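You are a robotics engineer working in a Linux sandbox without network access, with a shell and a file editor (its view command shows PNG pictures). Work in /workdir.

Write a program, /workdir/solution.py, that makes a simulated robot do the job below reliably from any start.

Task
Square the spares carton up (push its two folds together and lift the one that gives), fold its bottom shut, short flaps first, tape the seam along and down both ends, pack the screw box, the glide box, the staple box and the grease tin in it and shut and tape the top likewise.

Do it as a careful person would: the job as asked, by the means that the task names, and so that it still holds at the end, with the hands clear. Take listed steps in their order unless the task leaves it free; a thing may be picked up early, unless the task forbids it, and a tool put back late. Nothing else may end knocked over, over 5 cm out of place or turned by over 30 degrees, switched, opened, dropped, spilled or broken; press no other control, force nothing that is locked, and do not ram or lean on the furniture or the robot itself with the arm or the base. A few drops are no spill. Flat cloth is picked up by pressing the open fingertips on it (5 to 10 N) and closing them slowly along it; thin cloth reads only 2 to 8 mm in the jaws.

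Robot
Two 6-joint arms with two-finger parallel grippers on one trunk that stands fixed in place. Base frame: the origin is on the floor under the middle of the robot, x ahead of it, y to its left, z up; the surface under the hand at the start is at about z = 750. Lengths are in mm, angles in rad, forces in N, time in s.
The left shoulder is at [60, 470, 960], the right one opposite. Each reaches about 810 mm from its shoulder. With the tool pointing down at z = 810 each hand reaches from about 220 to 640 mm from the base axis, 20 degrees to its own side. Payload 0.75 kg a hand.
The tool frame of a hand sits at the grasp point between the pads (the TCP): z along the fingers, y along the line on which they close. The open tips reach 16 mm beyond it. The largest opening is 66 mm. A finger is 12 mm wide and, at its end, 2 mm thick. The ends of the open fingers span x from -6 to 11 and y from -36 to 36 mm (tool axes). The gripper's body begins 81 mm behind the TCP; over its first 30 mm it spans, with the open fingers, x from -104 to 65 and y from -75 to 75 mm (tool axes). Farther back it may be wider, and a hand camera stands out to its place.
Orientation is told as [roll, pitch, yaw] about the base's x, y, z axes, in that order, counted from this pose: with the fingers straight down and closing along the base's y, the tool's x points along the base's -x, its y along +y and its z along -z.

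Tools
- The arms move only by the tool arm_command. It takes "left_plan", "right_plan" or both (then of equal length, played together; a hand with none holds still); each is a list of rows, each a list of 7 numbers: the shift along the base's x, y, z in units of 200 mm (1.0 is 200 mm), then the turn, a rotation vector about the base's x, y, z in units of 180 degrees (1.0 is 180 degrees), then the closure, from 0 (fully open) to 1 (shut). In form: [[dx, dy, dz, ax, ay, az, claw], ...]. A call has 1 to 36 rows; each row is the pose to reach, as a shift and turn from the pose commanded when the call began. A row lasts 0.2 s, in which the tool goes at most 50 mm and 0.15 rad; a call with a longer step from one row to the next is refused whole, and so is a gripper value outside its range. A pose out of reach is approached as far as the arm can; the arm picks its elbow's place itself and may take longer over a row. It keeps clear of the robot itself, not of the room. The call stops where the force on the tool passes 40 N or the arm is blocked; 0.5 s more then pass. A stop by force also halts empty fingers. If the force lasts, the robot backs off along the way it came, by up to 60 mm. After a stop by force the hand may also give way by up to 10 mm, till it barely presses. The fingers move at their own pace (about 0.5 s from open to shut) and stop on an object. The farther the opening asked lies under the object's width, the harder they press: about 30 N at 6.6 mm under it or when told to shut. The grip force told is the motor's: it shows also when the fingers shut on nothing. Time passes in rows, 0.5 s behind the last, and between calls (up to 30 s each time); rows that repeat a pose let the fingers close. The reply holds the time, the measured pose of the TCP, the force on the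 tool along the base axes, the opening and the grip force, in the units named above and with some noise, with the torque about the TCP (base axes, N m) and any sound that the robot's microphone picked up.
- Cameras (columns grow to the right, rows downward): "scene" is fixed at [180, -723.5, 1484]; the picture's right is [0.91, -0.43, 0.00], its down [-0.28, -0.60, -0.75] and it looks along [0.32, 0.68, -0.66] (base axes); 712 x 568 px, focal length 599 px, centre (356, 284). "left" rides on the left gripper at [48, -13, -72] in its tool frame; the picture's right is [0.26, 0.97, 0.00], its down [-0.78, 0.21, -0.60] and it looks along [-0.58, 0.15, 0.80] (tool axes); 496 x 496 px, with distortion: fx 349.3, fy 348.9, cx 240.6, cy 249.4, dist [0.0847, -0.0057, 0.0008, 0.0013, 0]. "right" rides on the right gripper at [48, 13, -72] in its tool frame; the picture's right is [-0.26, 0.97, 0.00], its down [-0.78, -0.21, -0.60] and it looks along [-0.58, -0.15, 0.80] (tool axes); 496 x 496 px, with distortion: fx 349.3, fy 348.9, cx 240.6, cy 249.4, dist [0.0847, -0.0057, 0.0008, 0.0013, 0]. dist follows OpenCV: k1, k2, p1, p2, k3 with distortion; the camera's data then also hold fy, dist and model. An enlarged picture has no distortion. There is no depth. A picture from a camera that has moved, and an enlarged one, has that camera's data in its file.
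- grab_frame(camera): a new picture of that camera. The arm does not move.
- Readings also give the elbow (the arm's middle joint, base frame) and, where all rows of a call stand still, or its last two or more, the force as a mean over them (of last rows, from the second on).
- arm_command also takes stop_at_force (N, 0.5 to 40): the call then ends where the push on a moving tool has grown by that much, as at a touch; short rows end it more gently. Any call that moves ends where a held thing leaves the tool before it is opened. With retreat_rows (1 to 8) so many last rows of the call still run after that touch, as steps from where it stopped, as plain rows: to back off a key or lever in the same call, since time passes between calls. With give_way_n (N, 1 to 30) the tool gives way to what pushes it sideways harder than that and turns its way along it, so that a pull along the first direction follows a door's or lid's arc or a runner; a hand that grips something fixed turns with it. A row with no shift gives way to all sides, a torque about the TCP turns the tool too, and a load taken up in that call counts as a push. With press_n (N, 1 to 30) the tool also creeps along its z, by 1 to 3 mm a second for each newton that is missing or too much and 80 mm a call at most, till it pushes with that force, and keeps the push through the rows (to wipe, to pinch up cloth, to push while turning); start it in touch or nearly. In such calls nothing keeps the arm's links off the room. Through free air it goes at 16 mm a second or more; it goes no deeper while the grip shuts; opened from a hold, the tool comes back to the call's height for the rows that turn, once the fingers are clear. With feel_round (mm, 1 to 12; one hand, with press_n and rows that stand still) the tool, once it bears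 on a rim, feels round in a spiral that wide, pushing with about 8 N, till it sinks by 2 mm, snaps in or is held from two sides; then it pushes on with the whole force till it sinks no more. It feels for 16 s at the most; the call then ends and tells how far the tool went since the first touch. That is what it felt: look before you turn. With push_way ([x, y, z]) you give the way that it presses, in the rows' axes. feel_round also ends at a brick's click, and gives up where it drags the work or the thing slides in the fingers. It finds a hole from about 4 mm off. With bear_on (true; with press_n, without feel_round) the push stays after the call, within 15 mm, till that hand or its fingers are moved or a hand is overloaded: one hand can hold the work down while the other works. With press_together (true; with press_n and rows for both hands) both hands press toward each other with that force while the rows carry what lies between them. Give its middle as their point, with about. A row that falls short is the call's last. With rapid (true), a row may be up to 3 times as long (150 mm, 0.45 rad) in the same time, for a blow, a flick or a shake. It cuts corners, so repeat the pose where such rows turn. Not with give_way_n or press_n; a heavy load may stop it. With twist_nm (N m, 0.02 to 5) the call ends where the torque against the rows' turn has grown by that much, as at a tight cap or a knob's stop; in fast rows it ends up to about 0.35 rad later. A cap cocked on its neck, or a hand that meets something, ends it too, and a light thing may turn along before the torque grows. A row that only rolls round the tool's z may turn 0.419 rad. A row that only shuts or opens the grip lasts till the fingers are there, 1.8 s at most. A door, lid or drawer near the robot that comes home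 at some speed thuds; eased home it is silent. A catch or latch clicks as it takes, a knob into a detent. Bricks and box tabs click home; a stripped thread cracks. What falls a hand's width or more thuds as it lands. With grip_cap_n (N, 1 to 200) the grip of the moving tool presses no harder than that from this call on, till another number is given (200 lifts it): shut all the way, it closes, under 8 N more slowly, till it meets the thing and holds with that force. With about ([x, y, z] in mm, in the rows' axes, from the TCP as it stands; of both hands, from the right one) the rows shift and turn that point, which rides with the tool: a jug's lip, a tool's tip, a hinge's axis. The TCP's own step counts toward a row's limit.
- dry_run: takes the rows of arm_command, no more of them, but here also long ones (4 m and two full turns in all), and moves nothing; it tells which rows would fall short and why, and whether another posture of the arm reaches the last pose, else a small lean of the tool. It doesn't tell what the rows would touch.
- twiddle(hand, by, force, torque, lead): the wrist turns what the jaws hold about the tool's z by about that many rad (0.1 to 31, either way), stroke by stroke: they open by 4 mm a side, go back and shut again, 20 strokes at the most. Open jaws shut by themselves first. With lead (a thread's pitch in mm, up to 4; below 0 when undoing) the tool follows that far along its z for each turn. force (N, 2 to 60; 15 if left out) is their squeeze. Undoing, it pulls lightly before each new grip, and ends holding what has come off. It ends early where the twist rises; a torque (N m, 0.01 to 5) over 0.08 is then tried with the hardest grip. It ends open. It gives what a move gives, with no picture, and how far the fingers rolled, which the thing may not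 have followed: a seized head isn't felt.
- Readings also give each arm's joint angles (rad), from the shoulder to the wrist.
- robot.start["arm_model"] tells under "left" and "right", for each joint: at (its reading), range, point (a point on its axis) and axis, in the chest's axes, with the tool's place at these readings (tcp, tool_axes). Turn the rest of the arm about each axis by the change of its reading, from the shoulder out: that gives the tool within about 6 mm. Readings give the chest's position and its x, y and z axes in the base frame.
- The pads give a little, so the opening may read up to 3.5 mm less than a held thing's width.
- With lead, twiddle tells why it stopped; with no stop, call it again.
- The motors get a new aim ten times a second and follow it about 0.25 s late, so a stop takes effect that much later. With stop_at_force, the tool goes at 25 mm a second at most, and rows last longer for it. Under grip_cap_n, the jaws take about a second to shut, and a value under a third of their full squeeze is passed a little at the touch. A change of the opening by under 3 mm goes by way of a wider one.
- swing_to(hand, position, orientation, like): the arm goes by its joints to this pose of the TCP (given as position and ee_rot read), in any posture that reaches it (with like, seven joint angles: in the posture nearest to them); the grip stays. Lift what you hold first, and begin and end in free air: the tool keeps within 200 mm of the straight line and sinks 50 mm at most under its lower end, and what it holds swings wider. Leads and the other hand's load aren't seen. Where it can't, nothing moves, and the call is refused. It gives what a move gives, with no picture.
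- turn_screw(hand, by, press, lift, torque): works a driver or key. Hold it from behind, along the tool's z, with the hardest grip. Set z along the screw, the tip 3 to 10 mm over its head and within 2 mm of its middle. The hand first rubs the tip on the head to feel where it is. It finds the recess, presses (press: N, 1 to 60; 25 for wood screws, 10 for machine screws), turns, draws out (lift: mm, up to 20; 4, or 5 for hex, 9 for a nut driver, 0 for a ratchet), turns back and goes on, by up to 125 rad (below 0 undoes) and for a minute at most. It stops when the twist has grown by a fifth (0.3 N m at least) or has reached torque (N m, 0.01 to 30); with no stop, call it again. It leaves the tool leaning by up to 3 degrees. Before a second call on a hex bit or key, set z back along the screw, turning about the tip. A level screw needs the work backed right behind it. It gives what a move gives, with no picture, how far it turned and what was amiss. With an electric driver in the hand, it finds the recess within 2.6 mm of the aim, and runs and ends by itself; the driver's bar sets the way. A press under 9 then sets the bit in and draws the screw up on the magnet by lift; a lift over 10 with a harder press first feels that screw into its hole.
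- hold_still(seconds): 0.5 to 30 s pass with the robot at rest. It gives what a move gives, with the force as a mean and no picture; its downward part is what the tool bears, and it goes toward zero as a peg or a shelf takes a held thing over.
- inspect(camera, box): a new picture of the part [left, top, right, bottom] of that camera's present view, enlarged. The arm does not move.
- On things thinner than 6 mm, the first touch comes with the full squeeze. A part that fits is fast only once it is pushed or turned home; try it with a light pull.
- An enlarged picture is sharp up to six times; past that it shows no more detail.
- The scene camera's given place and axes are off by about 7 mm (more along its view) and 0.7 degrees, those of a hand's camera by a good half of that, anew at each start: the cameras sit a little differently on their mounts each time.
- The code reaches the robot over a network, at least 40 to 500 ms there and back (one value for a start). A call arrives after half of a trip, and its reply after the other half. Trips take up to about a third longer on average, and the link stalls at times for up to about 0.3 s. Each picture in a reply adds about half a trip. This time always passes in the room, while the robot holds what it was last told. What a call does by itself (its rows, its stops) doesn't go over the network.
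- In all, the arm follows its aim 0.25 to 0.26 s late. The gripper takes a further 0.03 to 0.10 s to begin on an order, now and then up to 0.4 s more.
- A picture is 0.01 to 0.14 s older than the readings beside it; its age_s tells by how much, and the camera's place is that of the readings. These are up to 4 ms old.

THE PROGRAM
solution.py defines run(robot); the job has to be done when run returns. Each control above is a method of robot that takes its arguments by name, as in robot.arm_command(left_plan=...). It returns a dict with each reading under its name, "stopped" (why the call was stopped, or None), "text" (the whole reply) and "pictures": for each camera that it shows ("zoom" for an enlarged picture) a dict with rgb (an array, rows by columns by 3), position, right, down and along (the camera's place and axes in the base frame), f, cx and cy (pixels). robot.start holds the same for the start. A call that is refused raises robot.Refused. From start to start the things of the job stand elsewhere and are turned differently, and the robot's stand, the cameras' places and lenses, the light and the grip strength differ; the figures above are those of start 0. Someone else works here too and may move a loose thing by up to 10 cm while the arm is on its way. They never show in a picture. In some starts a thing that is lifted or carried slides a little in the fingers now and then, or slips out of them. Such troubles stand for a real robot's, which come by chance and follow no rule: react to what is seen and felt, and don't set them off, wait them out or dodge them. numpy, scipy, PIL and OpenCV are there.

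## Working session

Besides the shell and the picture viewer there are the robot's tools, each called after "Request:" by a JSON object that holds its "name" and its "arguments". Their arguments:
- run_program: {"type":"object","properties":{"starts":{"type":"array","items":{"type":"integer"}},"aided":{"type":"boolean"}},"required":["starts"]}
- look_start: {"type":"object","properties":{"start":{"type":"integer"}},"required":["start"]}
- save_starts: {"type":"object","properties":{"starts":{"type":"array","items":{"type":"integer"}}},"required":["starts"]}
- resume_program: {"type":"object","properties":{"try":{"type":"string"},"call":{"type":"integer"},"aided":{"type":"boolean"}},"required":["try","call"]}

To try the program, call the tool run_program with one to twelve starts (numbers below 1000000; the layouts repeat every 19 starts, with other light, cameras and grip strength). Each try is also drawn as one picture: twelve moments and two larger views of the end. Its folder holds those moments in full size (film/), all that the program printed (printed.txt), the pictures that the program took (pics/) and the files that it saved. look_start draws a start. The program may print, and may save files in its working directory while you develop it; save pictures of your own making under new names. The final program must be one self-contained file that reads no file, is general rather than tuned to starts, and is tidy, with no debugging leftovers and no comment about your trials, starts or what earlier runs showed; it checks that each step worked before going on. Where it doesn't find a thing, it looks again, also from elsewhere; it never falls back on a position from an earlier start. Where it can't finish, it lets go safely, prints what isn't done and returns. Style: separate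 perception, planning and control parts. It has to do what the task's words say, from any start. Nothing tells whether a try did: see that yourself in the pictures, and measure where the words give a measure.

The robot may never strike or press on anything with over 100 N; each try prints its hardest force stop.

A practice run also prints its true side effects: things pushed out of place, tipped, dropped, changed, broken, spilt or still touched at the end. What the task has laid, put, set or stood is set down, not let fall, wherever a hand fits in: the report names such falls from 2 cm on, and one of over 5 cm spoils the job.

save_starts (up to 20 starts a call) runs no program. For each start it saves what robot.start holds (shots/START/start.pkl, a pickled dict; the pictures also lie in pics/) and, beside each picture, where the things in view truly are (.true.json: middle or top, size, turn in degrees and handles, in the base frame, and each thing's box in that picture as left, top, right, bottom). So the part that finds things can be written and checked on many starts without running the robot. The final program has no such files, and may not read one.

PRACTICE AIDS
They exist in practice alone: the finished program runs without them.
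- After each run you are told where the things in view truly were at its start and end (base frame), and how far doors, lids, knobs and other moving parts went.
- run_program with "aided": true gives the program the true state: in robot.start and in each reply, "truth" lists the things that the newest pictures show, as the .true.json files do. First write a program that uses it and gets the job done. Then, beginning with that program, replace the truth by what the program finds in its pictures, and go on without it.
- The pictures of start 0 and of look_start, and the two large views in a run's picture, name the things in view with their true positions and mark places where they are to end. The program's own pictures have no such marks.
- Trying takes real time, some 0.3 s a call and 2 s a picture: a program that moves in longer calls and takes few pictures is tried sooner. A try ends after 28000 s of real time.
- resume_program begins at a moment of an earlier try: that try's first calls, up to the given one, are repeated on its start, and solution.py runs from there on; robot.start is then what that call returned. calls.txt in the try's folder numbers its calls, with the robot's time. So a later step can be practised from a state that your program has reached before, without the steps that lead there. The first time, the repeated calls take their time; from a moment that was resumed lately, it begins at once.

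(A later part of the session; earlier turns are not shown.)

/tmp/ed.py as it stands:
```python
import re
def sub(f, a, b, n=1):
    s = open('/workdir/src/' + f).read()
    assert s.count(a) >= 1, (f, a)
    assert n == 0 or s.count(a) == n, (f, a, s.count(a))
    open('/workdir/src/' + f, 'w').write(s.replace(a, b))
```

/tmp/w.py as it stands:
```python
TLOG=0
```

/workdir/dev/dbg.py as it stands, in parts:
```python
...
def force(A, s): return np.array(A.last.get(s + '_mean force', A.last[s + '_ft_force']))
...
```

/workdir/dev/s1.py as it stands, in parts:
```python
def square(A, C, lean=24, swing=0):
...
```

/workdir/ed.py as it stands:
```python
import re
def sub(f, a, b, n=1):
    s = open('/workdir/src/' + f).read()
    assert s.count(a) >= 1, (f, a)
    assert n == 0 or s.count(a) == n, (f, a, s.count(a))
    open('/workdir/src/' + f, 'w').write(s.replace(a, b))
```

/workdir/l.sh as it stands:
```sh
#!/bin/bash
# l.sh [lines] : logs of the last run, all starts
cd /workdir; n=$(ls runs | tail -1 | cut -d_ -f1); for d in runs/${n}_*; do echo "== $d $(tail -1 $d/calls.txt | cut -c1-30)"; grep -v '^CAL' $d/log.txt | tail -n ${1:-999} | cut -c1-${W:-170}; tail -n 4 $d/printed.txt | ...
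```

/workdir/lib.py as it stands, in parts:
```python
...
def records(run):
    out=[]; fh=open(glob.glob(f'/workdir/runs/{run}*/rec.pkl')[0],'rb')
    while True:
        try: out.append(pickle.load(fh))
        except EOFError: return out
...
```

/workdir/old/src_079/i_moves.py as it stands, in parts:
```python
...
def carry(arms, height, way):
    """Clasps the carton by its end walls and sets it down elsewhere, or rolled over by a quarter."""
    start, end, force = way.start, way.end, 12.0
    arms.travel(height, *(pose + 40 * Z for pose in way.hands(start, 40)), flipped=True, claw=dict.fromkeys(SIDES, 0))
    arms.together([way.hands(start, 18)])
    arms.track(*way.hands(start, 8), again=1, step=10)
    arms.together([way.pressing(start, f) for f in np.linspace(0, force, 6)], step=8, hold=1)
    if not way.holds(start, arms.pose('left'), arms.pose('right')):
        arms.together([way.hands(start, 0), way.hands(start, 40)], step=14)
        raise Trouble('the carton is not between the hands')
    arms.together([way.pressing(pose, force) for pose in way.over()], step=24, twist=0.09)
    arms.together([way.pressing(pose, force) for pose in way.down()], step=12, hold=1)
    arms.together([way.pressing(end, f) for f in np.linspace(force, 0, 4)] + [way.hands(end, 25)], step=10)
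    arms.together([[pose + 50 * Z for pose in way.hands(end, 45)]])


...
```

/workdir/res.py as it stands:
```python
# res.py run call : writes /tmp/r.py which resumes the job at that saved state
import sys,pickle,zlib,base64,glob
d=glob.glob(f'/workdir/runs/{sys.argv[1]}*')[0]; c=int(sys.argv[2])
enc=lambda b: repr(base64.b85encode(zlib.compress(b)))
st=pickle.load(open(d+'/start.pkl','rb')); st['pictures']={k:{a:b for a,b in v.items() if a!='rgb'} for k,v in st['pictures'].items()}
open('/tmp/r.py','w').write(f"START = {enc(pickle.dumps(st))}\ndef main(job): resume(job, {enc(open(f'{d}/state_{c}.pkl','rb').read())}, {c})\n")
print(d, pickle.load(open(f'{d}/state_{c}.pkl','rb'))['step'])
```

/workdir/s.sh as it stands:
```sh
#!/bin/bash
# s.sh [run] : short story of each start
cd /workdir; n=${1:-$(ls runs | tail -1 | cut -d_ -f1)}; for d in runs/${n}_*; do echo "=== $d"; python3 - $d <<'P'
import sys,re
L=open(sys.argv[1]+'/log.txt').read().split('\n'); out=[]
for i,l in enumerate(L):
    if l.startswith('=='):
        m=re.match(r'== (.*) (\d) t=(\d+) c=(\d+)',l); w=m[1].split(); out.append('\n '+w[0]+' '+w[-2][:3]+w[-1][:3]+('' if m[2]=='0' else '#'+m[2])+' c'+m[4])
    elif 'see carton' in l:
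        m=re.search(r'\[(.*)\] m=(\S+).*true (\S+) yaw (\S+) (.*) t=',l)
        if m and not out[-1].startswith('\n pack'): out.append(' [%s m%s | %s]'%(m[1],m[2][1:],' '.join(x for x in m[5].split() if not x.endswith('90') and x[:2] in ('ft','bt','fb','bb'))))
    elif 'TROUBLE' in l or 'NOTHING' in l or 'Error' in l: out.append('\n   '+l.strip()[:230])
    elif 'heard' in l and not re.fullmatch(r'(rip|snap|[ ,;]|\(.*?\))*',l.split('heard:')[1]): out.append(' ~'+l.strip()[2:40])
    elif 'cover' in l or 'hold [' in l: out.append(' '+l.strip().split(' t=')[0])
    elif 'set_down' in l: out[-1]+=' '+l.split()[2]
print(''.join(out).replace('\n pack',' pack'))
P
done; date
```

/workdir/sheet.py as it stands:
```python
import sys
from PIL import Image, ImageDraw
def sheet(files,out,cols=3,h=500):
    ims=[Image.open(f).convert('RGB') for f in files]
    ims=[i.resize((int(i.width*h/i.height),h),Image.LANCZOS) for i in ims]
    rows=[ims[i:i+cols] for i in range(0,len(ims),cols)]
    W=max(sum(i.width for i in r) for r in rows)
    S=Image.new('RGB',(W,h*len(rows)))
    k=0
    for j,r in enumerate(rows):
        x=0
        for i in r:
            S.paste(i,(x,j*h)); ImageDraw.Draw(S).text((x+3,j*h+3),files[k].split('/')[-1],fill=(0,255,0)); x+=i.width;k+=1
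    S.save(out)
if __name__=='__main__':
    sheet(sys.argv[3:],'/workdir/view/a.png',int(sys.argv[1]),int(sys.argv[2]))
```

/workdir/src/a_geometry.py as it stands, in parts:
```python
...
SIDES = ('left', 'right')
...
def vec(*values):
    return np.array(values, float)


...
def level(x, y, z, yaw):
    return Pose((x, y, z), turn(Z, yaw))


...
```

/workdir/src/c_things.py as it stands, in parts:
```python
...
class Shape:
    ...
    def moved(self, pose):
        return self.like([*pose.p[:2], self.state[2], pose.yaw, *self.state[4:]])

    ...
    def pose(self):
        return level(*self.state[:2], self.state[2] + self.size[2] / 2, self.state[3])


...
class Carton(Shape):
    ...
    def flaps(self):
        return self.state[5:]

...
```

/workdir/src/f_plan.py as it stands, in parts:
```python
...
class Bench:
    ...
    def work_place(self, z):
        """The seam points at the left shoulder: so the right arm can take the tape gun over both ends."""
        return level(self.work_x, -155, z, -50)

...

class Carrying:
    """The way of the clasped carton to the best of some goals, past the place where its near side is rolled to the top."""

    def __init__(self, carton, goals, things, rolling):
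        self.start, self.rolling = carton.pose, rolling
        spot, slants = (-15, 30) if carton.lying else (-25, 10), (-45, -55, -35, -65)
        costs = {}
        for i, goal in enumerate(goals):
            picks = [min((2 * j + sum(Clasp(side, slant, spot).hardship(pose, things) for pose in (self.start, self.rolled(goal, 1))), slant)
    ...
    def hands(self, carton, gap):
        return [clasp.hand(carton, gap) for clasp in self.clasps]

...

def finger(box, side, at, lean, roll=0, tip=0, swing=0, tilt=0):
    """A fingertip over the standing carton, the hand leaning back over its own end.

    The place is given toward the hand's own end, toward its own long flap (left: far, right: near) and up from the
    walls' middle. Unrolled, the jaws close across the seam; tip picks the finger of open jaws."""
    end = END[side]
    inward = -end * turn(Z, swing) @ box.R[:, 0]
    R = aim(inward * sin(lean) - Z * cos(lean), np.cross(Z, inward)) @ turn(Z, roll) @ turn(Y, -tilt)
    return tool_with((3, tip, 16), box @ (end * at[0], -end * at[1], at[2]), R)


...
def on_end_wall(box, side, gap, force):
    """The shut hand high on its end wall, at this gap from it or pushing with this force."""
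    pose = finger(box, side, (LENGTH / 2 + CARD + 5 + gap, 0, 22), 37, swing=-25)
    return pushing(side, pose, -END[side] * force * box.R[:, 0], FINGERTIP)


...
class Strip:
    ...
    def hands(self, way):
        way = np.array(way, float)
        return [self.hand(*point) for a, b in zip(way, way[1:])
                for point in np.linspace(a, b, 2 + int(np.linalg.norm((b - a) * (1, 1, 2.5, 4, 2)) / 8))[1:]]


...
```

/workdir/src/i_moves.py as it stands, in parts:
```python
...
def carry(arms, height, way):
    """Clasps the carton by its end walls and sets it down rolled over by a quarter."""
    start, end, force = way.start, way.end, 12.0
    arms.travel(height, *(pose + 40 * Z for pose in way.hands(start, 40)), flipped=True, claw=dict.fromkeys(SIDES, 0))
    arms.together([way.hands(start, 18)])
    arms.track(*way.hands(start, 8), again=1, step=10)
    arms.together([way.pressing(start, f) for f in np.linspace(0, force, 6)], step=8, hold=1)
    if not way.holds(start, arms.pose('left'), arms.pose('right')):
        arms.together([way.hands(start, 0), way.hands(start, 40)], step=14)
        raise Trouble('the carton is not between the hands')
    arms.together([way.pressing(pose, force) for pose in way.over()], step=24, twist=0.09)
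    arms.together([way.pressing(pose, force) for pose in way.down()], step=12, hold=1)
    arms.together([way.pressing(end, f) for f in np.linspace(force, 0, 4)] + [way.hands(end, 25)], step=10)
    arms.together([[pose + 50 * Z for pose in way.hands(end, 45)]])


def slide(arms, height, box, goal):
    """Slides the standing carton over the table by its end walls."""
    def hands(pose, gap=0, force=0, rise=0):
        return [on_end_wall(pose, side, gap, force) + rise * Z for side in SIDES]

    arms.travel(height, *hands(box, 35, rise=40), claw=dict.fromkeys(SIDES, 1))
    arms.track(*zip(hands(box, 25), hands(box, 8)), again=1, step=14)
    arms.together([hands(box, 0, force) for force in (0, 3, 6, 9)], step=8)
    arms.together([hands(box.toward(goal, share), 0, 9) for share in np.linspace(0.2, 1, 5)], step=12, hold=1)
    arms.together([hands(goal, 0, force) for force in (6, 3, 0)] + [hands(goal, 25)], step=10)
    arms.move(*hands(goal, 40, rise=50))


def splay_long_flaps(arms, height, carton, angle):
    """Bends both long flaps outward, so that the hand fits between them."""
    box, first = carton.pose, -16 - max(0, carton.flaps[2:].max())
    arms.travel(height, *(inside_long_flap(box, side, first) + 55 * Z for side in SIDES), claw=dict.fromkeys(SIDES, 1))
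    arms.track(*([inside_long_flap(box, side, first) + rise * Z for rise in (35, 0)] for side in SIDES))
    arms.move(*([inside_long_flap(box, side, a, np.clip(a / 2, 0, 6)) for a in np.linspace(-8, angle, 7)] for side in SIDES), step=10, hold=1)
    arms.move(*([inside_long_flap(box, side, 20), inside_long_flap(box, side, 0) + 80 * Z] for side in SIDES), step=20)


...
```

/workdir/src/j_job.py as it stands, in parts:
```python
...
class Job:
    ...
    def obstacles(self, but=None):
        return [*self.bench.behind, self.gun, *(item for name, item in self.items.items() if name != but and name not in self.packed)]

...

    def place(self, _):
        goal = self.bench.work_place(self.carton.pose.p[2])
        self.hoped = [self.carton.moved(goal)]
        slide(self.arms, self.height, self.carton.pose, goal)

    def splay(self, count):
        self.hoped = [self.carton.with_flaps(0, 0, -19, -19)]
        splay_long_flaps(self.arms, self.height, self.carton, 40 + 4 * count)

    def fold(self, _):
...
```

Request:
{"name": "run_program", "arguments": {"starts": [18,1,7,10], "aided": true}}

```text
start 18: the program ran to its end; ended at 281 s after 119 calls; force stops 0; side effects: none; picture: runs/080_start18/film.png
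truly, at the start (base frame, mm): spares carton middle [404.0, -136.0, 752.0], turned -107.0 degrees; screw box middle [449.0, 282.0, 771.0], turned 109.0 degrees; spares carton inside top [363.0, -124.0, 828.0], turned -107.0 degrees; glide box middle [321.0, 334.0, 781.0], turned 109.0 degrees; staple box middle [417.0, 368.0, 768.0], turned 109.0 degrees; grease tin middle [351.0, 247.0, 774.0], turned 109.0 degrees; spares carton left bottom flap middle [336.0, -78.0, 758.0], turned to 0.0 degrees (shut 90.0, open 0.0); spares carton front bottom flap middle [321.0, -110.0, 752.0], turned to 0.0 degrees (shut 90.0, open 0.0); spares carton left wall middle [414.0, -103.0, 758.0], turned to 2.0 degrees (shut 90.0, open 0.0); picking tray middle [385.0, 308.0, 757.0], turned 109.0 degrees; spares carton left top flap middle [493.0, -128.0, 758.0], turned to 0.0 degrees (shut 90.0, open 0.0); spares carton front top flap middle [486.0, -162.0, 752.0], turned to 0.0 degrees (shut 90.0, open 0.0); spares carton back bottom flap middle [276.0, -253.0, 761.0], turned to 0.0 degrees (shut 90.0, open 0.0); spares carton back wall middle [359.0, -279.0, 761.0], turned to 178.0 degrees (shut 90.0, open 0.0); screw middle [586.0, 24.0, 821.0], turned -90.0 degrees; spares carton right bottom flap middle [269.0, -288.0, 754.0], turned to -0.0 degrees (shut 90.0, open 0.0)
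truly, at the end (base frame, mm): spares carton middle [341.0, -197.0, 874.0], turned 3.0 degrees; screw box middle [449.0, 282.0, 771.0], turned 109.0 degrees; glide box middle [321.0, 334.0, 781.0], turned 109.0 degrees; staple box middle [417.0, 368.0, 768.0], turned 109.0 degrees; grease tin middle [351.0, 247.0, 774.0], turned 109.0 degrees; spares carton front bottom flap middle [341.0, -197.0, 960.0], turned to 0.4 degrees (shut 90.0, open 0.0); spares carton right bottom flap middle [488.0, -124.0, 956.0], turned to -0.0 degrees (shut 90.0, open 0.0); spares carton back bottom flap middle [412.0, -62.0, 960.0], turned to 0.0 degrees (shut 90.0, open 0.0); spares carton left bottom flap middle [265.0, -134.0, 956.0], turned to 0.0 degrees (shut 90.0, open 0.0); spares carton right wall middle [488.0, -124.0, 874.0], turned to 58.1 degrees (shut 90.0, open 0.0); spares carton back wall middle [412.0, -62.0, 874.0], turned to 121.9 degrees (shut 90.0, open 0.0); spares carton left wall middle [265.0, -134.0, 874.0], turned to 58.1 degrees (shut 90.0, open 0.0)
truly, parts that move: spares carton left bottom flap turns from 90 (shut) to 0 (open) degrees: 0 at the start, 0 to 0 on the way, 0 at the end; spares carton front bottom flap turns from 90 (shut) to 0 (open) degrees: 0 at the start, 0 to 0.5 on the way, 0.4 at the end; spares carton left wall turns from 90 (shut) to 0 (open) degrees: 2 at the start, 2 to 135 on the way, 58.1 at the end; spares carton left top flap turns from 90 (shut) to 0 (open) degrees: 0 at the start, 0 to 0 on the way, 0 at the end; spares carton front top flap turns from 90 (shut) to 0 (open) degrees: 0 at the start, 0 to 0.5 on the way, 0.4 at the end; spares carton back bottom flap turns from 90 (shut) to 0 (open) degrees: 0 at the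 start, 0 to 0 on the way, 0 at the end; spares carton back wall turns from 90 (shut) to 0 (open) degrees: 178 at the start, 45 to 178 on the way, 121.9 at the end; spares carton right bottom flap turns from 90 (shut) to 0 (open) degrees: -0 at the start, -0 to -0 on the way, -0 at the end
Not done: place it for folding, fold the bottom shut, tape the bottom, lay it on its side, stand it upright, place it for packing, open its flaps wide, pack the glide box, pack the screw box, pack the staple box, pack the grease tin, fold the top shut, tape the top

start 1: the program ran to its end; ended at 280 s after 115 calls; force stops 1, the hardest at 46 N; side effects: none; picture: runs/080_start1/film.png
truly, at the start (base frame, mm): spares carton middle [429.0, -150.0, 752.0], turned -90.0 degrees; screw box middle [361.0, 214.0, 771.0], turned -26.0 degrees; spares carton inside top [387.0, -150.0, 828.0], turned -90.0 degrees; glide box middle [489.0, 268.0, 781.0], turned -26.0 degrees; staple box middle [445.0, 176.0, 768.0], turned -26.0 degrees; grease tin middle [406.0, 308.0, 774.0], turned -26.0 degrees; picking tray middle [425.0, 241.0, 757.0], turned -26.0 degrees; spares carton left bottom flap middle [347.0, -115.0, 758.0], turned to 0.0 degrees (shut 90.0, open 0.0); spares carton front bottom flap middle [343.0, -150.0, 752.0], turned to 0.0 degrees (shut 90.0, open 0.0); spares carton left wall middle [429.0, -115.0, 758.0], turned to 2.0 degrees (shut 90.0, open 0.0); spares carton back bottom flap middle [343.0, -300.0, 761.0], turned to 0.0 degrees (shut 90.0, open 0.0); spares carton back wall middle [429.0, -300.0, 761.0], turned to 178.0 degrees (shut 90.0, open 0.0); spares carton left top flap middle [512.0, -115.0, 758.0], turned to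 0.0 degrees (shut 90.0, open 0.0); spares carton front top flap middle [516.0, -150.0, 752.0], turned to 0.0 degrees (shut 90.0, open 0.0); spares carton back top flap middle [516.0, -300.0, 761.0], turned to 0.0 degrees (shut 90.0, open 0.0); cross-head screwdriver middle [666.0, 150.0, 764.0], turned -95.0 degrees
truly, at the end (base frame, mm): spares carton middle [327.0, -167.0, 874.0], turned -2.0 degrees; screw box middle [361.0, 214.0, 771.0], turned -26.0 degrees; spares carton inside top [330.0, -91.0, 916.0], turned -2.0 degrees; staple box middle [445.0, 176.0, 768.0], turned -26.0 degrees; spares carton front bottom flap middle [327.0, -167.0, 960.0], turned to 0.5 degrees (shut 90.0, open 0.0); spares carton right bottom flap middle [495.0, -118.0, 952.0], turned to -28.2 degrees (shut 90.0, open 0.0); spares carton back bottom flap middle [410.0, -39.0, 960.0], turned to 0.0 degrees (shut 90.0, open 0.0); spares carton left bottom flap middle [258.0, -98.0, 956.0], turned to 1.3 degrees (shut 90.0, open 0.0); spares carton right wall middle [480.0, -108.0, 874.0], turned to 58.5 degrees (shut 90.0, open 0.0); spares carton back wall middle [410.0, -39.0, 874.0], turned to 121.5 degrees (shut 90.0, open 0.0)
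truly, parts that move: spares carton left bottom flap turns from 90 (shut) to 0 (open) degrees: 0 at the start, 0 to 1.3 on the way, 1.3 at the end; spares carton front bottom flap turns from 90 (shut) to 0 (open) degrees: 0 at the start, 0 to 0.5 on the way, 0.5 at the end; spares carton left wall turns from 90 (shut) to 0 (open) degrees: 2 at the start, 2 to 135 on the way, 58.5 at the end; spares carton back bottom flap turns from 90 (shut) to 0 (open) degrees: 0 at the start, 0 to 0 on the way, 0 at the end; spares carton back wall turns from 90 (shut) to 0 (open) degrees: 178 at the start, 45 to 178 on the way, 121.5 at the end; spares carton left top flap turns from 90 (shut) to 0 (open) degrees: 0 at the start, 0 to 0 on the way, 0 at the end; spares carton front top flap turns from 90 (shut) to 0 (open) degrees: 0 at the start, -0.9 to 0.5 on the way, -0.3 at the end; spares carton back top flap turns from 90 (shut) to 0 (open) degrees: 0 at the start, 0 to 0.6 on the way, 0.5 at the end
Trouble on try 3 to place it for folding: stopped in row 19 (right hand): the force on the tool passed its limit at 46 N (the readings are from after the stop); the commanded pose is now the measured one
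Not done: place it for folding, fold the bottom shut, tape the bottom, lay it on its side, stand it upright, place it for packing, open its flaps wide, pack the glide box, pack the screw box, pack the staple box, pack the grease tin, fold the top shut, tape the top

start 7: the program ran to its end; ended at 278 s after 115 calls; force stops 0; side effects: none; picture: runs/080_start7/film.png
truly, at the start (base frame, mm): spares carton middle [389.0, -217.0, 752.0], turned -97.0 degrees; screw box middle [350.0, 132.0, 771.0], turned 9.0 degrees; spares carton inside top [348.0, -211.0, 828.0], turned -97.0 degrees; glide box middle [426.0, 248.0, 781.0], turned 9.0 degrees; staple box middle [441.0, 147.0, 768.0], turned 9.0 degrees; grease tin middle [335.0, 235.0, 774.0], turned 9.0 degrees; spares carton left bottom flap middle [312.0, -171.0, 758.0], turned to 0.0 degrees (shut 90.0, open 0.0); spares carton left wall middle [394.0, -182.0, 758.0], turned to 2.0 degrees (shut 90.0, open 0.0); spares carton front bottom flap middle [304.0, -206.0, 752.0], turned to 0.0 degrees (shut 90.0, open 0.0); picking tray middle [388.0, 190.0, 757.0], turned 9.0 degrees; spares carton left top flap middle [476.0, -193.0, 758.0], turned to 0.0 degrees (shut 90.0, open 0.0); spares carton front top flap middle [475.0, -228.0, 752.0], turned to 0.0 degrees (shut 90.0, open 0.0); spares carton back bottom flap middle [285.0, -354.0, 761.0], turned to 0.0 degrees (shut 90.0, open 0.0); screw middle [586.0, -76.0, 821.0], turned -90.0 degrees; spares carton back wall middle [370.0, -365.0, 761.0], turned to 178.0 degrees (shut 90.0, open 0.0); spares carton right bottom flap middle [284.0, -390.0, 754.0], turned to -0.0 degrees (shut 90.0, open 0.0)
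truly, at the end (base frame, mm): spares carton middle [308.0, -200.0, 874.0], turned -4.0 degrees; glide box middle [426.0, 248.0, 781.0], turned 9.0 degrees; staple box middle [441.0, 147.0, 768.0], turned 9.0 degrees; grease tin middle [335.0, 235.0, 774.0], turned 9.0 degrees; spares carton right bottom flap middle [465.0, -147.0, 956.0], turned to -0.0 degrees (shut 90.0, open 0.0); spares carton front bottom flap middle [308.0, -199.0, 960.0], turned to 1.1 degrees (shut 90.0, open 0.0); spares carton back bottom flap middle [400.0, -77.0, 960.0], turned to 0.0 degrees (shut 90.0, open 0.0); spares carton left bottom flap middle [243.0, -131.0, 956.0], turned to 0.0 degrees (shut 90.0, open 0.0); spares carton right wall middle [465.0, -147.0, 874.0], turned to 55.9 degrees (shut 90.0, open 0.0); spares carton back wall middle [400.0, -77.0, 874.0], turned to 124.1 degrees (shut 90.0, open 0.0)
truly, parts that move: spares carton left bottom flap turns from 90 (shut) to 0 (open) degrees: 0 at the start, 0 to 0 on the way, 0 at the end; spares carton left wall turns from 90 (shut) to 0 (open) degrees: 2 at the start, 2 to 135 on the way, 55.9 at the end; spares carton front bottom flap turns from 90 (shut) to 0 (open) degrees: 0 at the start, 0 to 1.3 on the way, 1.1 at the end; spares carton left top flap turns from 90 (shut) to 0 (open) degrees: 0 at the start, 0 to 0 on the way, 0 at the end; spares carton front top flap turns from 90 (shut) to 0 (open) degrees: 0 at the start, 0 to 0.3 on the way, 0.2 at the end; spares carton back bottom flap turns from 90 (shut) to 0 (open) degrees: 0 at the start, 0 to 0 on the way, 0 at the end; spares carton back wall turns from 90 (shut) to 0 (open) degrees: 178 at the start, 45 to 178 on the way, 124.1 at the end; spares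 carton right bottom flap turns from 90 (shut) to 0 (open) degrees: -0 at the start, -0 to -0 on the way, -0 at the end
Not done: place it for folding, fold the bottom shut, tape the bottom, lay it on its side, stand it upright, place it for packing, open its flaps wide, pack the glide box, pack the screw box, pack the staple box, pack the grease tin, fold the top shut, tape the top

start 10: the program ran to its end; ended at 1089 s after 563 calls; force stops 0; side effects: none; picture: runs/080_start10/film.png
truly, at the start (base frame, mm): spares carton middle [336.0, -64.0, 752.0], turned -93.0 degrees; screw box middle [300.0, 220.0, 771.0], turned 19.0 degrees; spares carton inside top [294.0, -62.0, 828.0], turned -93.0 degrees; glide box middle [353.0, 348.0, 781.0], turned 19.0 degrees; staple box middle [386.0, 252.0, 768.0], turned 19.0 degrees; grease tin middle [266.0, 318.0, 774.0], turned 19.0 degrees; spares carton left wall middle [338.0, -29.0, 758.0], turned to 2.0 degrees (shut 90.0, open 0.0); spares carton left top flap middle [420.0, -33.0, 758.0], turned to 0.0 degrees (shut 90.0, open 0.0); spares carton front top flap middle [422.0, -68.0, 752.0], turned to 0.0 degrees (shut 90.0, open 0.0); spares carton left bottom flap middle [255.0, -24.0, 758.0], turned to 0.0 degrees (shut 90.0, open 0.0); spares carton front bottom flap middle [250.0, -59.0, 752.0], turned to 0.0 degrees (shut 90.0, open 0.0); screw middle [536.0, 74.0, 821.0], turned -90.0 degrees; spares carton back wall middle [328.0, -213.0, 761.0], turned to 178.0 degrees (shut 90.0, open 0.0); picking tray middle [326.0, 284.0, 757.0], turned 19.0 degrees; spares carton back top flap middle [414.0, -218.0, 761.0], turned to 0.0 degrees (shut 90.0, open 0.0); spares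 carton back bottom flap middle [242.0, -209.0, 761.0], turned to 0.0 degrees (shut 90.0, open 0.0)
truly, at the end (base frame, mm): spares carton middle [386.0, -103.0, 800.0], turned -54.0 degrees; spares carton right top flap middle [368.0, -211.0, 844.0], turned to 90.1 degrees (shut 90.0, open 0.0); carton leaflet middle [670.0, -160.0, 963.0], turned -90.0 degrees; spares carton front top flap middle [355.0, -125.0, 848.0], turned to 90.3 degrees (shut 90.0, open 0.0); spares carton back top flap middle [296.0, -176.0, 848.0], turned to 90.1 degrees (shut 90.0, open 0.0)
truly, parts that move: spares carton left wall turns from 90 (shut) to 0 (open) degrees: 2 at the start, 2 to 135 on the way, 87.4 at the end; spares carton left top flap turns from 90 (shut) to 0 (open) degrees: 0 at the start, 0 to 92 on the way, 90 at the end; spares carton front top flap turns from 90 (shut) to 0 (open) degrees: 0 at the start, -39 to 90.3 on the way, 90.3 at the end; spares carton left bottom flap turns from 90 (shut) to 0 (open) degrees: 0 at the start, 0 to 158.2 on the way, 89.7 at the end; spares carton front bottom flap turns from 90 (shut) to 0 (open) degrees: 0 at the start, -3 to 90.3 on the way, 90 at the end; spares carton back wall turns from 90 (shut) to 0 (open) degrees: 178 at the start, 45 to 178 on the way, 92.6 at the end; spares carton back top flap turns from 90 (shut) to 0 (open) degrees: 0 at the start, -43.2 to 90.3 on the way, 90.1 at the end; spares carton back bottom flap turns from 90 (shut) to 0 (open) degrees: 0 at the start, -2.3 to 90.3 on the way, 90 at the end
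The carton is packed, shut and taped.
```

```bash
cd /workdir && ./s.sh
```

```text
=== runs/080_start1

 find thethi c0 [423,-226,750,-90,2,0,0,0,0 m.82 | ]
 square carup c33 [386,-156,749,-90,79,0,-3,0,-1 m.87 | ]
 stand botup c61 [385,-137,747,-88,91,-2,-2,0,0 m.87 | ]
 place forfol c80 [375,-142,746,-31,56,-2,-4,0,-1 m.84 | ]
 place forfol#1 c92 [382,-135,745,-7,55,-4,-5,-1,-1 m.86 | ]
 place forfol#2 c103
   TROUBLE Trouble('stopped in row 19 (right hand): the force on the tool passed its limit at 46 N (the readings are from after the stop); the commanded pose is  t=258 c=104 @ move:1139 < travel:1164 < slide:1331 < place:1624
=== runs/080_start10

 find thethi c0 [329,-139,750,-93,2,0,0,0,0 m.92 | ]
 square carup c33 [312,-72,750,-90,78,0,-1,-1,0 m.87 | ]
 stand botup c60 [325,-140,749,-88,90,-1,-1,0,0 m.95 | ]
 place forfol c79 [322,-154,748,-51,56,-3,-2,1,0 m.81 | ]
 fold botshu c91 [321,-157,748,-45,87,91,90,-2,-1 m.85 | ] [324,-157,748,-46,87,88,88,47,47 m.88 | fbf48 bbf49]
 tape thebot c133 hold [-200.7, 33.3, -11.2] [2.1, 0.4, -0.3] [324,-156,749,-46,88,88,88,48,46 m.87 | fbf48 bbf49] [324,-158,749,-46,87,90,90,90,90 m.81 | ] cover [1.0, 1.0, 1.0]
 lay itssid c195 [323,-143,750,-86,92,0,-2,1,2 m.82 | ]
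 stand itupr c215 [322,-139,749,-90,93,-2,-3,1,1 m.82 | ]
 place forpac c234 [323,-153,748,-53,93,-5,-3,0,1 m.83 | ]
 open flawid c246 [323,-153,748,-54,92,-4,-3,-18,-19 m.80 | ftf-17 btf-19] pack glibox c255 -0.1 -0.1 pack scrbox c299 -0.7 -4.8 pack stabox c344 -1.8 -0.6 pack gretin c389 1.0 -3.8
 fold topshu c436 [323,-154,749,-54,93,90,90,-17,-19 m.83 | ftf-17 btf-19] [324,-153,749,-54,92,73,88,47,47 m.84 | ftf48 btf48]
 tape thetop c498 hold [-199.1, 34.7, -11.6] [-0.2, -0.3, 1.2] [323,-151,751,-54,93,73,88,48,47 m.86 | ftf48 btf48] [324,-153,750,-54,93,90,90,90,90 m.77 | ] cover [1.0, 1.0, 1.0]
=== runs/080_start18

 find thethi c0 [385,-209,750,-108,2,0,0,0,0 m.85 | ]
 square carup c33 [368,-136,750,-91,79,0,-2,0,-1 m.84 | ]
 stand botup c61 [371,-140,748,-87,90,-3,-1,1,-1 m.88 | ]
 place forfol c80 [359,-151,747,-36,57,-2,-1,0,0 m.82 | ]
 place forfol#1 c92 [357,-146,746,-13,55,-4,-3,-1,0 m.91 | ]
 place forfol#2 c104 [380,-131,746,3,57,-4,-3,-2,-1 m.90 | ]
=== runs/080_start7

 find thethi c0 [377,-293,750,-98,2,0,0,0,0 m.85 | ]
 square carup c33 [344,-218,750,-94,78,0,-1,0,0 m.87 | ]
 stand botup c60 [350,-141,748,-87,90,-2,0,0,1 m.93 | ]
 place forfol c79 [337,-150,748,-34,56,-1,-1,0,2 m.89 | ]
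 place forfol#1 c90 [345,-142,748,-14,56,-2,-1,0,2 m.92 | ]
 place forfol#2 c101 [351,-139,747,-4,56,-3,-1,-1,2 m.95 | ]
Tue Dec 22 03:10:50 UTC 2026
```

```bash
cd /workdir && cat > /tmp/e.py <<'E'
from ed import sub
sub('f_plan.py',"0, 22), 37, swing=-25)","0, 22), 40)")
sub('f_plan.py','"""The shut hand high on its end wall, at this gap from it or pushing with this force."""','"""The open hand high on its end wall, at this gap from it or pushing with this force; two fingertips keep the wall square."""')
sub('i_moves.py',"*hands(box, 35, rise=40), claw=dict.fromkeys(SIDES, 1))","*hands(box, 35, rise=40), claw=dict.fromkeys(SIDES, 0))")
E
./py /tmp/e.py; python3 res.py 080_start7 79; printf "STEPS=1\nWATCH={'slide':1,'parts':('left wall','right wall')}\n" > /tmp/w1.py; ./b.sh dev/spy.py /tmp/r.py /tmp/w1.py && echo built
```

```text
/workdir/runs/080_start7 place it for folding
built
```

Request:
{"name": "resume_program", "arguments": {"try": "080_start7", "call": 79, "aided": true}}

```text
start 7: the program ran to its end; ended at 292 s after 54 calls; force stops 1, the hardest at 40 N; side effects: none; picture: runs/081_start7/film.png
truly, at the start (base frame, mm): spares carton middle [389.0, -217.0, 752.0], turned -97.0 degrees; screw box middle [350.0, 132.0, 771.0], turned 9.0 degrees; spares carton inside top [348.0, -211.0, 828.0], turned -97.0 degrees; glide box middle [426.0, 248.0, 781.0], turned 9.0 degrees; staple box middle [441.0, 147.0, 768.0], turned 9.0 degrees; grease tin middle [335.0, 235.0, 774.0], turned 9.0 degrees; spares carton left bottom flap middle [312.0, -171.0, 758.0], turned to 0.0 degrees (shut 90.0, open 0.0); spares carton left wall middle [394.0, -182.0, 758.0], turned to 2.0 degrees (shut 90.0, open 0.0); spares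 carton front bottom flap middle [304.0, -206.0, 752.0], turned to 0.0 degrees (shut 90.0, open 0.0); picking tray middle [388.0, 190.0, 757.0], turned 9.0 degrees; spares carton left top flap middle [476.0, -193.0, 758.0], turned to 0.0 degrees (shut 90.0, open 0.0); spares carton front top flap middle [475.0, -228.0, 752.0], turned to 0.0 degrees (shut 90.0, open 0.0); spares carton back bottom flap middle [285.0, -354.0, 761.0], turned to 0.0 degrees (shut 90.0, open 0.0); screw middle [586.0, -76.0, 821.0], turned -90.0 degrees; spares carton back wall middle [370.0, -365.0, 761.0], turned to 178.0 degrees (shut 90.0, open 0.0); spares carton right bottom flap middle [284.0, -390.0, 754.0], turned to -0.0 degrees (shut 90.0, open 0.0)
truly, at the end (base frame, mm): spares carton middle [335.0, -187.0, 874.0], turned 19.0 degrees; spares carton inside top [311.0, -114.0, 916.0], turned 19.0 degrees; staple box middle [441.0, 147.0, 768.0], turned 9.0 degrees; spares carton front bottom flap middle [335.0, -186.0, 960.0], turned to 1.4 degrees (shut 90.0, open 0.0); spares carton right bottom flap middle [450.0, -75.0, 956.0], turned to -1.4 degrees (shut 90.0, open 0.0); spares carton back bottom flap middle [351.0, -34.0, 960.0], turned to -0.0 degrees (shut 90.0, open 0.0); spares carton left bottom flap middle [237.0, -145.0, 956.0], turned to 0.0 degrees (shut 90.0, open 0.0); spares carton right wall middle [449.0, -75.0, 874.0], turned to 64.7 degrees (shut 90.0, open 0.0)
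truly, parts that move: spares carton left bottom flap turns from 90 (shut) to 0 (open) degrees: 0 at the start, 0 to 0 on the way, 0 at the end; spares carton left wall turns from 90 (shut) to 0 (open) degrees: 2 at the start, 2 to 135 on the way, 64.7 at the end; spares carton front bottom flap turns from 90 (shut) to 0 (open) degrees: 0 at the start, 0 to 1.4 on the way, 1.4 at the end; spares carton left top flap turns from 90 (shut) to 0 (open) degrees: 0 at the start, 0 to 0 on the way, 0 at the end; spares carton front top flap turns from 90 (shut) to 0 (open) degrees: 0 at the start, -1.1 to 0.4 on the way, -0.7 at the end; spares carton back bottom flap turns from 90 (shut) to 0 (open) degrees: 0 at the start, 0 to 0 on the way, -0 at the end; spares carton back wall turns from 90 (shut) to 0 (open) degrees: 178 at the start, 45 to 178 on the way, 115.3 at the end; spares carton right bottom flap turns from 90 (shut) to 0 (open) degrees: -0 at the start, -1.4 to 1.1 on the way, -1.4 at the end
Trouble on try 3 to place it for folding: stopped in row 24 (right hand): the force on the tool passed its limit at 40 N (the readings are from after the stop); the commanded pose is now the measured one
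Not done: place it for folding
```

```bash
cd /workdir && W=200 ./l.sh 20
```

```text
== runs/081_start7 133 292.3 s arm_command
      t=207 c=91 | -102,-89,20 e=-2,1,-2 F=14,4,-3 o=66 | 128,83,20 e=0,0,-2 F=1,-12,1 o=66 || lw58(-22,-120,1) rw58(49,92,1)
      t=209 c=93 | -111,-99,74 e=1,1,2 F=0,1,-6 o=66 | 141,92,70 e=1,0,-2 F=-1,2,-6 o=66 || lw58(-22,-120,1) rw58(49,92,1)
    slide done   t=209 c=94
    see NOTHING carton [348,-155,748,-50,90,-2,0,0,1] m=0.93 d=0.5 So t=214 c=98
    see carton [335,-156,748,-15,58,-2,-1,0,2] m=0.90 d=0.4 So | true 338,-155,874 yaw -16 lw58 t=222 c=101
== place it for folding 1 t=222 c=101
      t=238 c=103 | -146,2,17 e=-2,2,-5 F=1,-4,4 o=66 | 143,-3,19 e=0,-2,-2 F=-4,-2,2 o=66 || lw58(-108,3,1) rw58(115,2,1)
      t=240 c=105 | -129,-2,22 e=-4,-1,-4 F=-6,19,0 o=66 | 129,1,23 e=2,-1,-1 F=20,15,-1 o=66 || lw65(-108,-6,1) rw65(114,12,1)
      t=242 c=107 | -127,0,21 e=-5,-1,-5 F=7,-21,-2 o=66 | 127,-1,21 e=2,-2,-3 F=21,15,-2 o=66 || lw65(-109,-7,1) rw65(115,15,1)
      t=244 c=109 | -84,18,24 e=-6,-4,-4 F=-5,6,1 o=66 | 98,12,21 e=3,-3,-4 F=17,14,-2 o=66 || lw50(-66,-82,1) rw50(89,78,1)
      t=248 c=111 | -72,76,25 e=0,0,-2 F=7,-12,-3 o=66 | 87,-45,22 e=-2,-1,-4 F=12,7,-3 o=66 || lw57(-77,-75,1) rw57(89,74,1)
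      t=250 c=113 | -104,88,19 e=1,2,-3 F=8,-12,-2 o=66 | 130,-77,20 e=0,1,-2 F=-11,-4,0 o=66 || lw57(-77,-75,1) rw57(89,74,1)
      t=252 c=115 | -115,94,72 e=3,0,0 F=0,0,-6 o=66 | 143,-85,70 e=1,1,-2 F=1,0,-5 o=66 || lw57(-77,-75,1) rw57(89,74,1)
    slide done   t=252 c=116
    see carton [338,-159,748,27,56,3,1,0,2] m=0.85 d=0.5 So | true 340,-158,874 yaw 27 lw57 t=257 c=120
== place it for folding 2 t=257 c=120
      ! stopped 267.6 stopped in row 24 (right hand): the force on the tool passed its limit at 40 N (the readings are from after the stop); t
   TROUBLE Trouble('stopped in row 24 (right hand): the force on the tool passed its limit at 40 N (the readings are from after the stop); the commanded pose is  t=268 c=121 @ move:1139 < travel:1164 
     t=268 | l p=189,-34,1012 e=0,0,0 a=0.0 F=1,-25,4 o=65.9 | r p=424,-132,933 e=0,0,0 a=0.0 F=14,10,7 o=66.2
END t=292 c=133
Trouble on try 3 to place it for folding: stopped in row 24 (right hand): the force on the tool passed its limit at 40 N (the readings are from after the stop); the commanded pose is now the measured 
Not done: place it for folding
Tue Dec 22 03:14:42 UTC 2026
```

```bash
cd /workdir && head -9 runs/081_start7/log.txt | cut -c1-200; rm -f view/a.png; python3 sheet.py 3 330 $(ls runs/081_start7/v0[2-7]*.jpg)
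```

```text
== place it for folding 0 t=193 c=79
      t=195 c=81 | -145,1,17 e=-2,1,-5 F=2,2,4 o=66 | 145,0,21 e=2,0,-1 F=1,3,4 o=66 || lw90(-113,3,1) rw90(111,1,1)
      t=197 c=83 | -125,0,25 e=0,1,-2 F=-9,-7,0 o=66 | 128,-1,22 e=3,-2,-1 F=2,-6,0 o=66 || lw90(-113,3,1) rw90(111,1,1)
      t=199 c=85 | -126,0,22 e=0,1,-3 F=0,0,3 o=66 | 126,1,23 e=2,-1,0 F=2,-7,2 o=66 || lw90(-113,3,1) rw90(111,1,1)
      t=201 c=87 | -119,2,21 e=-12,17,-5 F=-13,-2,0 o=66 | 120,1,22 e=17,8,-4 F=11,-6,1 o=66 || lw89(-111,0,1) rw89(113,5,1)
      t=204 c=89 | -79,-63,24 e=1,-1,-3 F=-13,-3,2 o=66 | 86,56,24 e=3,2,-2 F=2,-10,1 o=66 || lw58(-23,-119,1) rw58(49,92,1)
      t=207 c=91 | -102,-89,20 e=-2,1,-2 F=14,4,-3 o=66 | 128,83,20 e=0,0,-2 F=1,-12,1 o=66 || lw58(-22,-120,1) rw58(49,92,1)
      t=209 c=93 | -111,-99,74 e=1,1,2 F=0,1,-6 o=66 | 141,92,70 e=1,0,-2 F=-1,2,-6 o=66 || lw58(-22,-120,1) rw58(49,92,1)
    slide done   t=209 c=94
```

View /workdir/view/a.png

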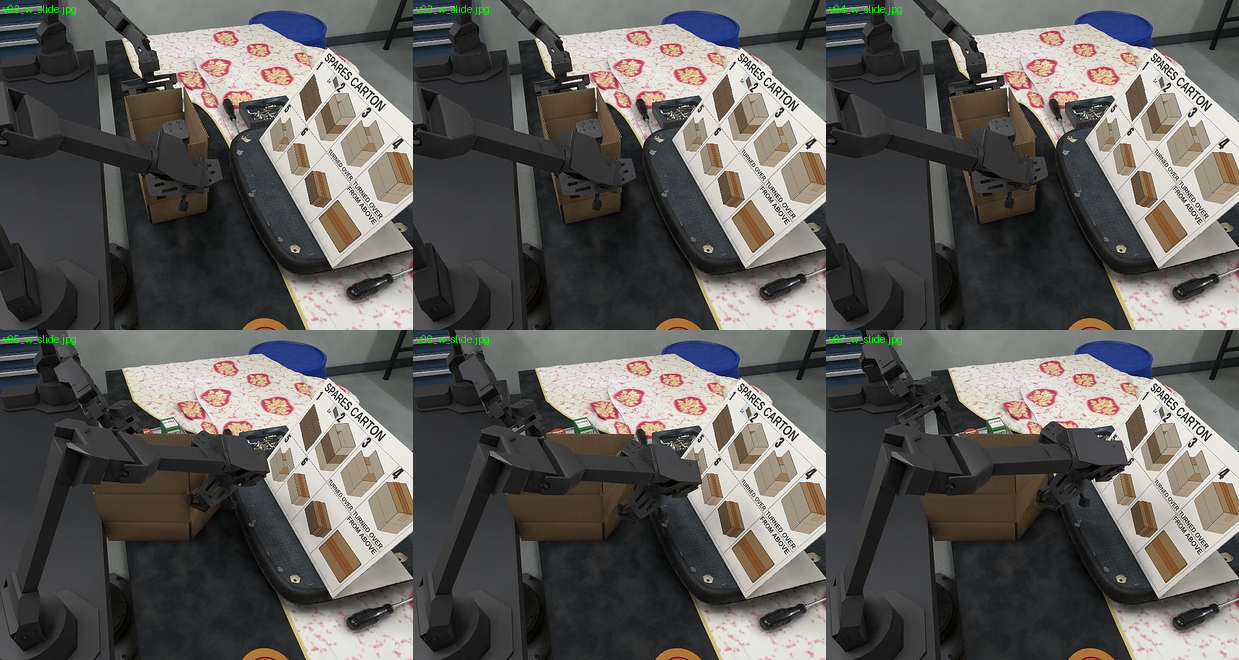

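```bash
cd /workdir && cat > /tmp/e.py <<'E'
from ed import sub
def cut(f,a,b,new):
    s=open('src/'+f).read(); i=s.index(a); j=s.index(b,i); open('src/'+f,'w').write(s[:i]+new+s[j:])
o=open('old/src_079/f_plan.py').read()
cut('f_plan.py','class Carrying','def finger(',o[o.index('class Carrying'):o.index('def finger(')])
sub('i_moves.py','and sets it down rolled over by a quarter.','and sets it down elsewhere, or rolled over by a quarter.')
sub('i_moves.py','"""Slides the standing carton over the table by its end walls."""','"""Slides the standing carton by its end walls, once folded flaps keep it square."""')
sub('f_plan.py','; two fingertips keep the wall square."""','."""')
cut('j_job.py','    def place(self','    def splay','''    def place(self, _):
        goal = self.bench.work_place(self.carton.pose.p[2])
        self.hoped = [self.carton.moved(goal)]
        if self.carton.lower_shut or self.carton.flaps[:2].min() > 70:
            slide(self.arms, self.height, self.carton.pose, goal)
        else:
            carry(self.arms, self.height, Carrying(self.carton, [goal, goal - 14 * Y], self.obstacles()))

''')
E
./py /tmp/e.py; ./b.sh dev/spy.py /tmp/w.py && echo built; grep -h -A3 'place it for folding 0' runs/07[4-9]*/log.txt | grep 'see carton' | cut -c1-70
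```

```text
built
    see carton [320,-150,748,-49,88,0,-4,1,-1] m=0.85 d=0.4 So | true 
    see carton [392,-152,748,-48,87,-1,-4,0,1] m=0.91 d=0.5 So | true 
    see carton [394,-152,747,-48,87,-1,-3,-1,2] m=0.90 d=0.5 So | true
    see carton [390,-153,747,-49,88,-1,-3,-1,1] m=0.75 d=0.6 So | true
    see carton [390,-152,747,-49,88,-1,-1,-1,1] m=0.79 d=0.5 So | true
    see carton [322,-150,747,-50,89,0,-4,-1,-1] m=0.92 d=0.4 So | true
    see carton [394,-152,747,-48,88,-1,-4,0,1] m=0.91 d=0.5 So | true 
    see carton [392,-153,747,-48,87,-1,-4,0,0] m=0.95 d=0.5 So | true 
    see carton [321,-149,747,-49,89,1,-3,0,1] m=0.88 d=0.4 So | true 3
    see carton [321,-151,748,-49,88,0,-4,0,0] m=0.91 d=0.4 So | true 3
    see carton [393,-151,747,-48,87,-1,-4,0,1] m=0.91 d=0.5 So | true 
    see carton [391,-153,747,-49,88,-1,-4,0,0] m=0.92 d=0.5 So | true 
    see carton [369,-150,747,-49,88,-1,-2,-1,1] m=0.89 d=0.5 So | true
    see carton [320,-152,748,-49,88,0,-2,1,0] m=0.89 d=0.4 So | true 3
    see carton [381,-153,747,-49,88,-1,-2,0,0] m=0.93 d=0.4 So | true 
    see carton [368,-151,747,-49,87,-2,-2,0,0] m=0.91 d=0.5 So | true 
    see carton [320,-152,748,-49,88,-1,0,1,0] m=0.90 d=0.4 So | true 3
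```

```bash
cd /workdir && cat > /tmp/e.py <<'E'
from ed import sub
sub('j_job.py',"[goal, goal - 14 * Y]","[goal]")
sub('f_plan.py',"level(self.work_x, -155, z, -50)","level(self.work_x, -150, z, -50)")
E
./py /tmp/e.py; ./b.sh dev/spy.py /tmp/w.py && echo built; cat > an/moved.py <<'E'
from lib import *
for d in sorted(glob.glob('runs/%s*/rec.pkl'%sys.argv[1])):
    run=d.split('/')[1]; seen={}; hands=[]; out=[]
    for i,(name,k,r,sent,err) in enumerate(records(run)):
        if 'left_position' in r: hands+= [r['left_position'],r['right_position']]
        for t in r.get('truth',[]):
            n=t['name']; c=vec(*t['centre'])
            if n.startswith('spares carton ') : continue
            if n in seen:
                c0,j=seen[n]
                if np.linalg.norm(c-c0)>6 and (len(hands)==j or np.linalg.norm(np.array(hands[max(j-2,0):])-c0,axis=1).min()>(230 if 'carton' in n or 'gun' in n else 60)): out.append((n,i,c0.tolist(),c.tolist()))
            seen[n]=(c,len(hands))
    print(run,out[:2] if out else '',end='; ')
E
./py an/moved.py 0[78]; du -sh runs; df -h . | tail -1
```

```text
built
3.4G	runs
/dev/vda        252G  4.9G   77G   7% /Traceback (most recent call last):
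  File "/workdir/an/moved.py", line 7, in <module>
    n=t['name']; c=vec(*t['centre'])
                        ~^^^^^^^^^^
KeyError: 'centre'
```

```bash
cd /workdir && sed -i "s/n=t\['name'\]; c=vec(\*t\['centre'\])/n=t['name']; c=vec(*t.get('centre',(0,0,0)))/" an/moved.py && ./py an/moved.py 0[78] | cut -c1-5000
```

```text
070_start20 ; 070_start21 [('screw', 8, [586.0, 124.0, 821.0], [713.0, 116.0, 821.0]), ('screw', 9, [713.0, 116.0, 821.0], [586.0, 124.0, 821.0])]; 070_start23 [('screw', 0, [636.0, -26.0, 821.0], [740.0, 164.0, 766.0]), ('screw', 0, [740.0, 164.0, 766.0], [742.0, 125.0, 766.0])]; 070_start24 [('screw', 26, [636.0, 74.0, 821.0], [726.0, 270.0, 770.0]), ('screw', 27, [726.0, 270.0, 770.0], [636.0, 74.0, 821.0])]; 070_start27 ; 070_start28 [('screw', 0, [536.0, 124.0, 821.0], [663.0, 117.0, 821.0]), ('screw', 1, [663.0, 117.0, 821.0], [536.0, 124.0, 821.0])]; 070_start29 [('screw', 0, [536.0, 74.0, 821.0], [640.0, 219.0, 769.0]), ('screw', 0, [640.0, 219.0, 769.0], [642.0, 225.0, 766.0])]; 070_start31 [('screw', 8, [586.0, 124.0, 821.0], [713.0, 116.0, 821.0]), ('screw', 9, [713.0, 116.0, 821.0], [586.0, 124.0, 821.0])]; 070_start33 [('screw', 1, [640.0, 269.0, 769.0], [642.0, 275.0, 766.0]), ('screw', 1, [642.0, 275.0, 766.0], [626.0, 320.0, 770.0])]; 070_start34 [('screw', 0, [536.0, -26.0, 821.0], [640.0, 164.0, 766.0]), ('screw', 0, [640.0, 164.0, 766.0], [640.0, 119.0, 769.0])]; 071_start3 [('screw', 0, [586.0, 24.0, 821.0], [691.0, 214.0, 766.0]), ('screw', 0, [691.0, 214.0, 766.0], [690.0, 169.0, 769.0])]; 071_start6 ; 072_start3 [('screw', 0, [586.0, 24.0, 821.0], [691.0, 214.0, 766.0]), ('screw', 0, [691.0, 214.0, 766.0], [690.0, 169.0, 769.0])]; 072_start6 ; 073_start3 [('screw', 0, [586.0, 24.0, 821.0], [691.0, 214.0, 766.0]), ('screw',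 0, [691.0, 214.0, 766.0], [690.0, 169.0, 769.0])]; 073_start6 [('screw', 143, [636.0, -76.0, 821.0], [763.0, -84.0, 821.0]), ('screw', 144, [763.0, -84.0, 821.0], [636.0, -76.0, 821.0])]; 074_start3 [('screw', 0, [586.0, 24.0, 821.0], [691.0, 214.0, 766.0]), ('screw', 0, [691.0, 214.0, 766.0], [690.0, 169.0, 769.0])]; 074_start6 [('screw', 248, [636.0, -76.0, 821.0], [740.0, 114.0, 766.0]), ('grease tin', 249, [453.0, 54.0, 777.0], [448.0, 69.0, 774.0])]; 076_start0 ; 076_start13 ; 076_start15 [('screw', 9, [536.0, -26.0, 821.0], [626.0, 170.0, 770.0]), ('screw', 10, [626.0, 170.0, 770.0], [536.0, -26.0, 821.0])]; 076_start2 [('screw', 8, [586.0, 124.0, 821.0], [713.0, 117.0, 821.0]), ('screw', 9, [713.0, 117.0, 821.0], [586.0, 124.0, 821.0])]; 077_start0 ; 077_start13 ; 077_start15 [('screw', 9, [536.0, -26.0, 821.0], [626.0, 170.0, 770.0]), ('screw', 10, [626.0, 170.0, 770.0], [536.0, -26.0, 821.0])]; 077_start2 [('screw', 8, [586.0, 124.0, 821.0], [713.0, 117.0, 821.0]), ('screw', 9, [713.0, 117.0, 821.0], [586.0, 124.0, 821.0])]; 078_start0 [('screw', 165, [636.0, -26.0, 821.0], [763.0, -33.0, 821.0])]; 078_start13 [('spares carton', 197, [357.0, -172.0, 874.0], [343.0, -165.0, 874.0]), ('red tape gun', 257, [561.0, -261.0, 1043.0], [552.0, -244.0, 1043.0])]; 078_start18 [('screw', 26, [586.0, 24.0, 821.0], [676.0, 220.0, 770.0]), ('screw', 26, [676.0, 220.0, 770.0], [691.0, 214.0, 766.0])]; 078_start9 [('screw', 1, [663.0, 117.0, 821.0], [640.0, 314.0, 766.0]), ('screw', 1, [640.0, 314.0, 766.0], [657.0, 278.0, 771.0])]; 079_start13 [('screw', 307, [636.0, 74.0, 821.0], [740.0, 264.0, 766.0]), ('screw', 307, [740.0, 264.0, 766.0], [752.0, 259.0, 766.0])]; 079_start18 [('screw', 26, [586.0, 24.0, 821.0], [676.0, 220.0, 770.0]), ('screw', 26, [676.0, 220.0, 770.0], [691.0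, 214.0, 766.0])]; 079_start9 [('screw', 1, [663.0, 117.0, 821.0], [640.0, 314.0, 766.0]), ('screw', 1, [640.0, 314.0, 766.0], [657.0, 278.0, 771.0])]; 080_start1 [('screw', 1, [536.0, 74.0, 821.0], [640.0, 219.0, 769.0]), ('screw', 1, [640.0, 219.0, 769.0], [642.0, 225.0, 766.0])]; 080_start10 [('screw', 1, [536.0, 74.0, 821.0], [640.0, 219.0, 769.0]), ('screw', 1, [640.0, 219.0, 769.0], [642.0, 225.0, 766.0])]; 080_start18 [('screw', 26, [586.0, 24.0, 821.0], [676.0, 220.0, 770.0]), ('screw', 26, [676.0, 220.0, 770.0], [691.0, 214.0, 766.0])]; 080_start7 ; 081_start7 ; 
```

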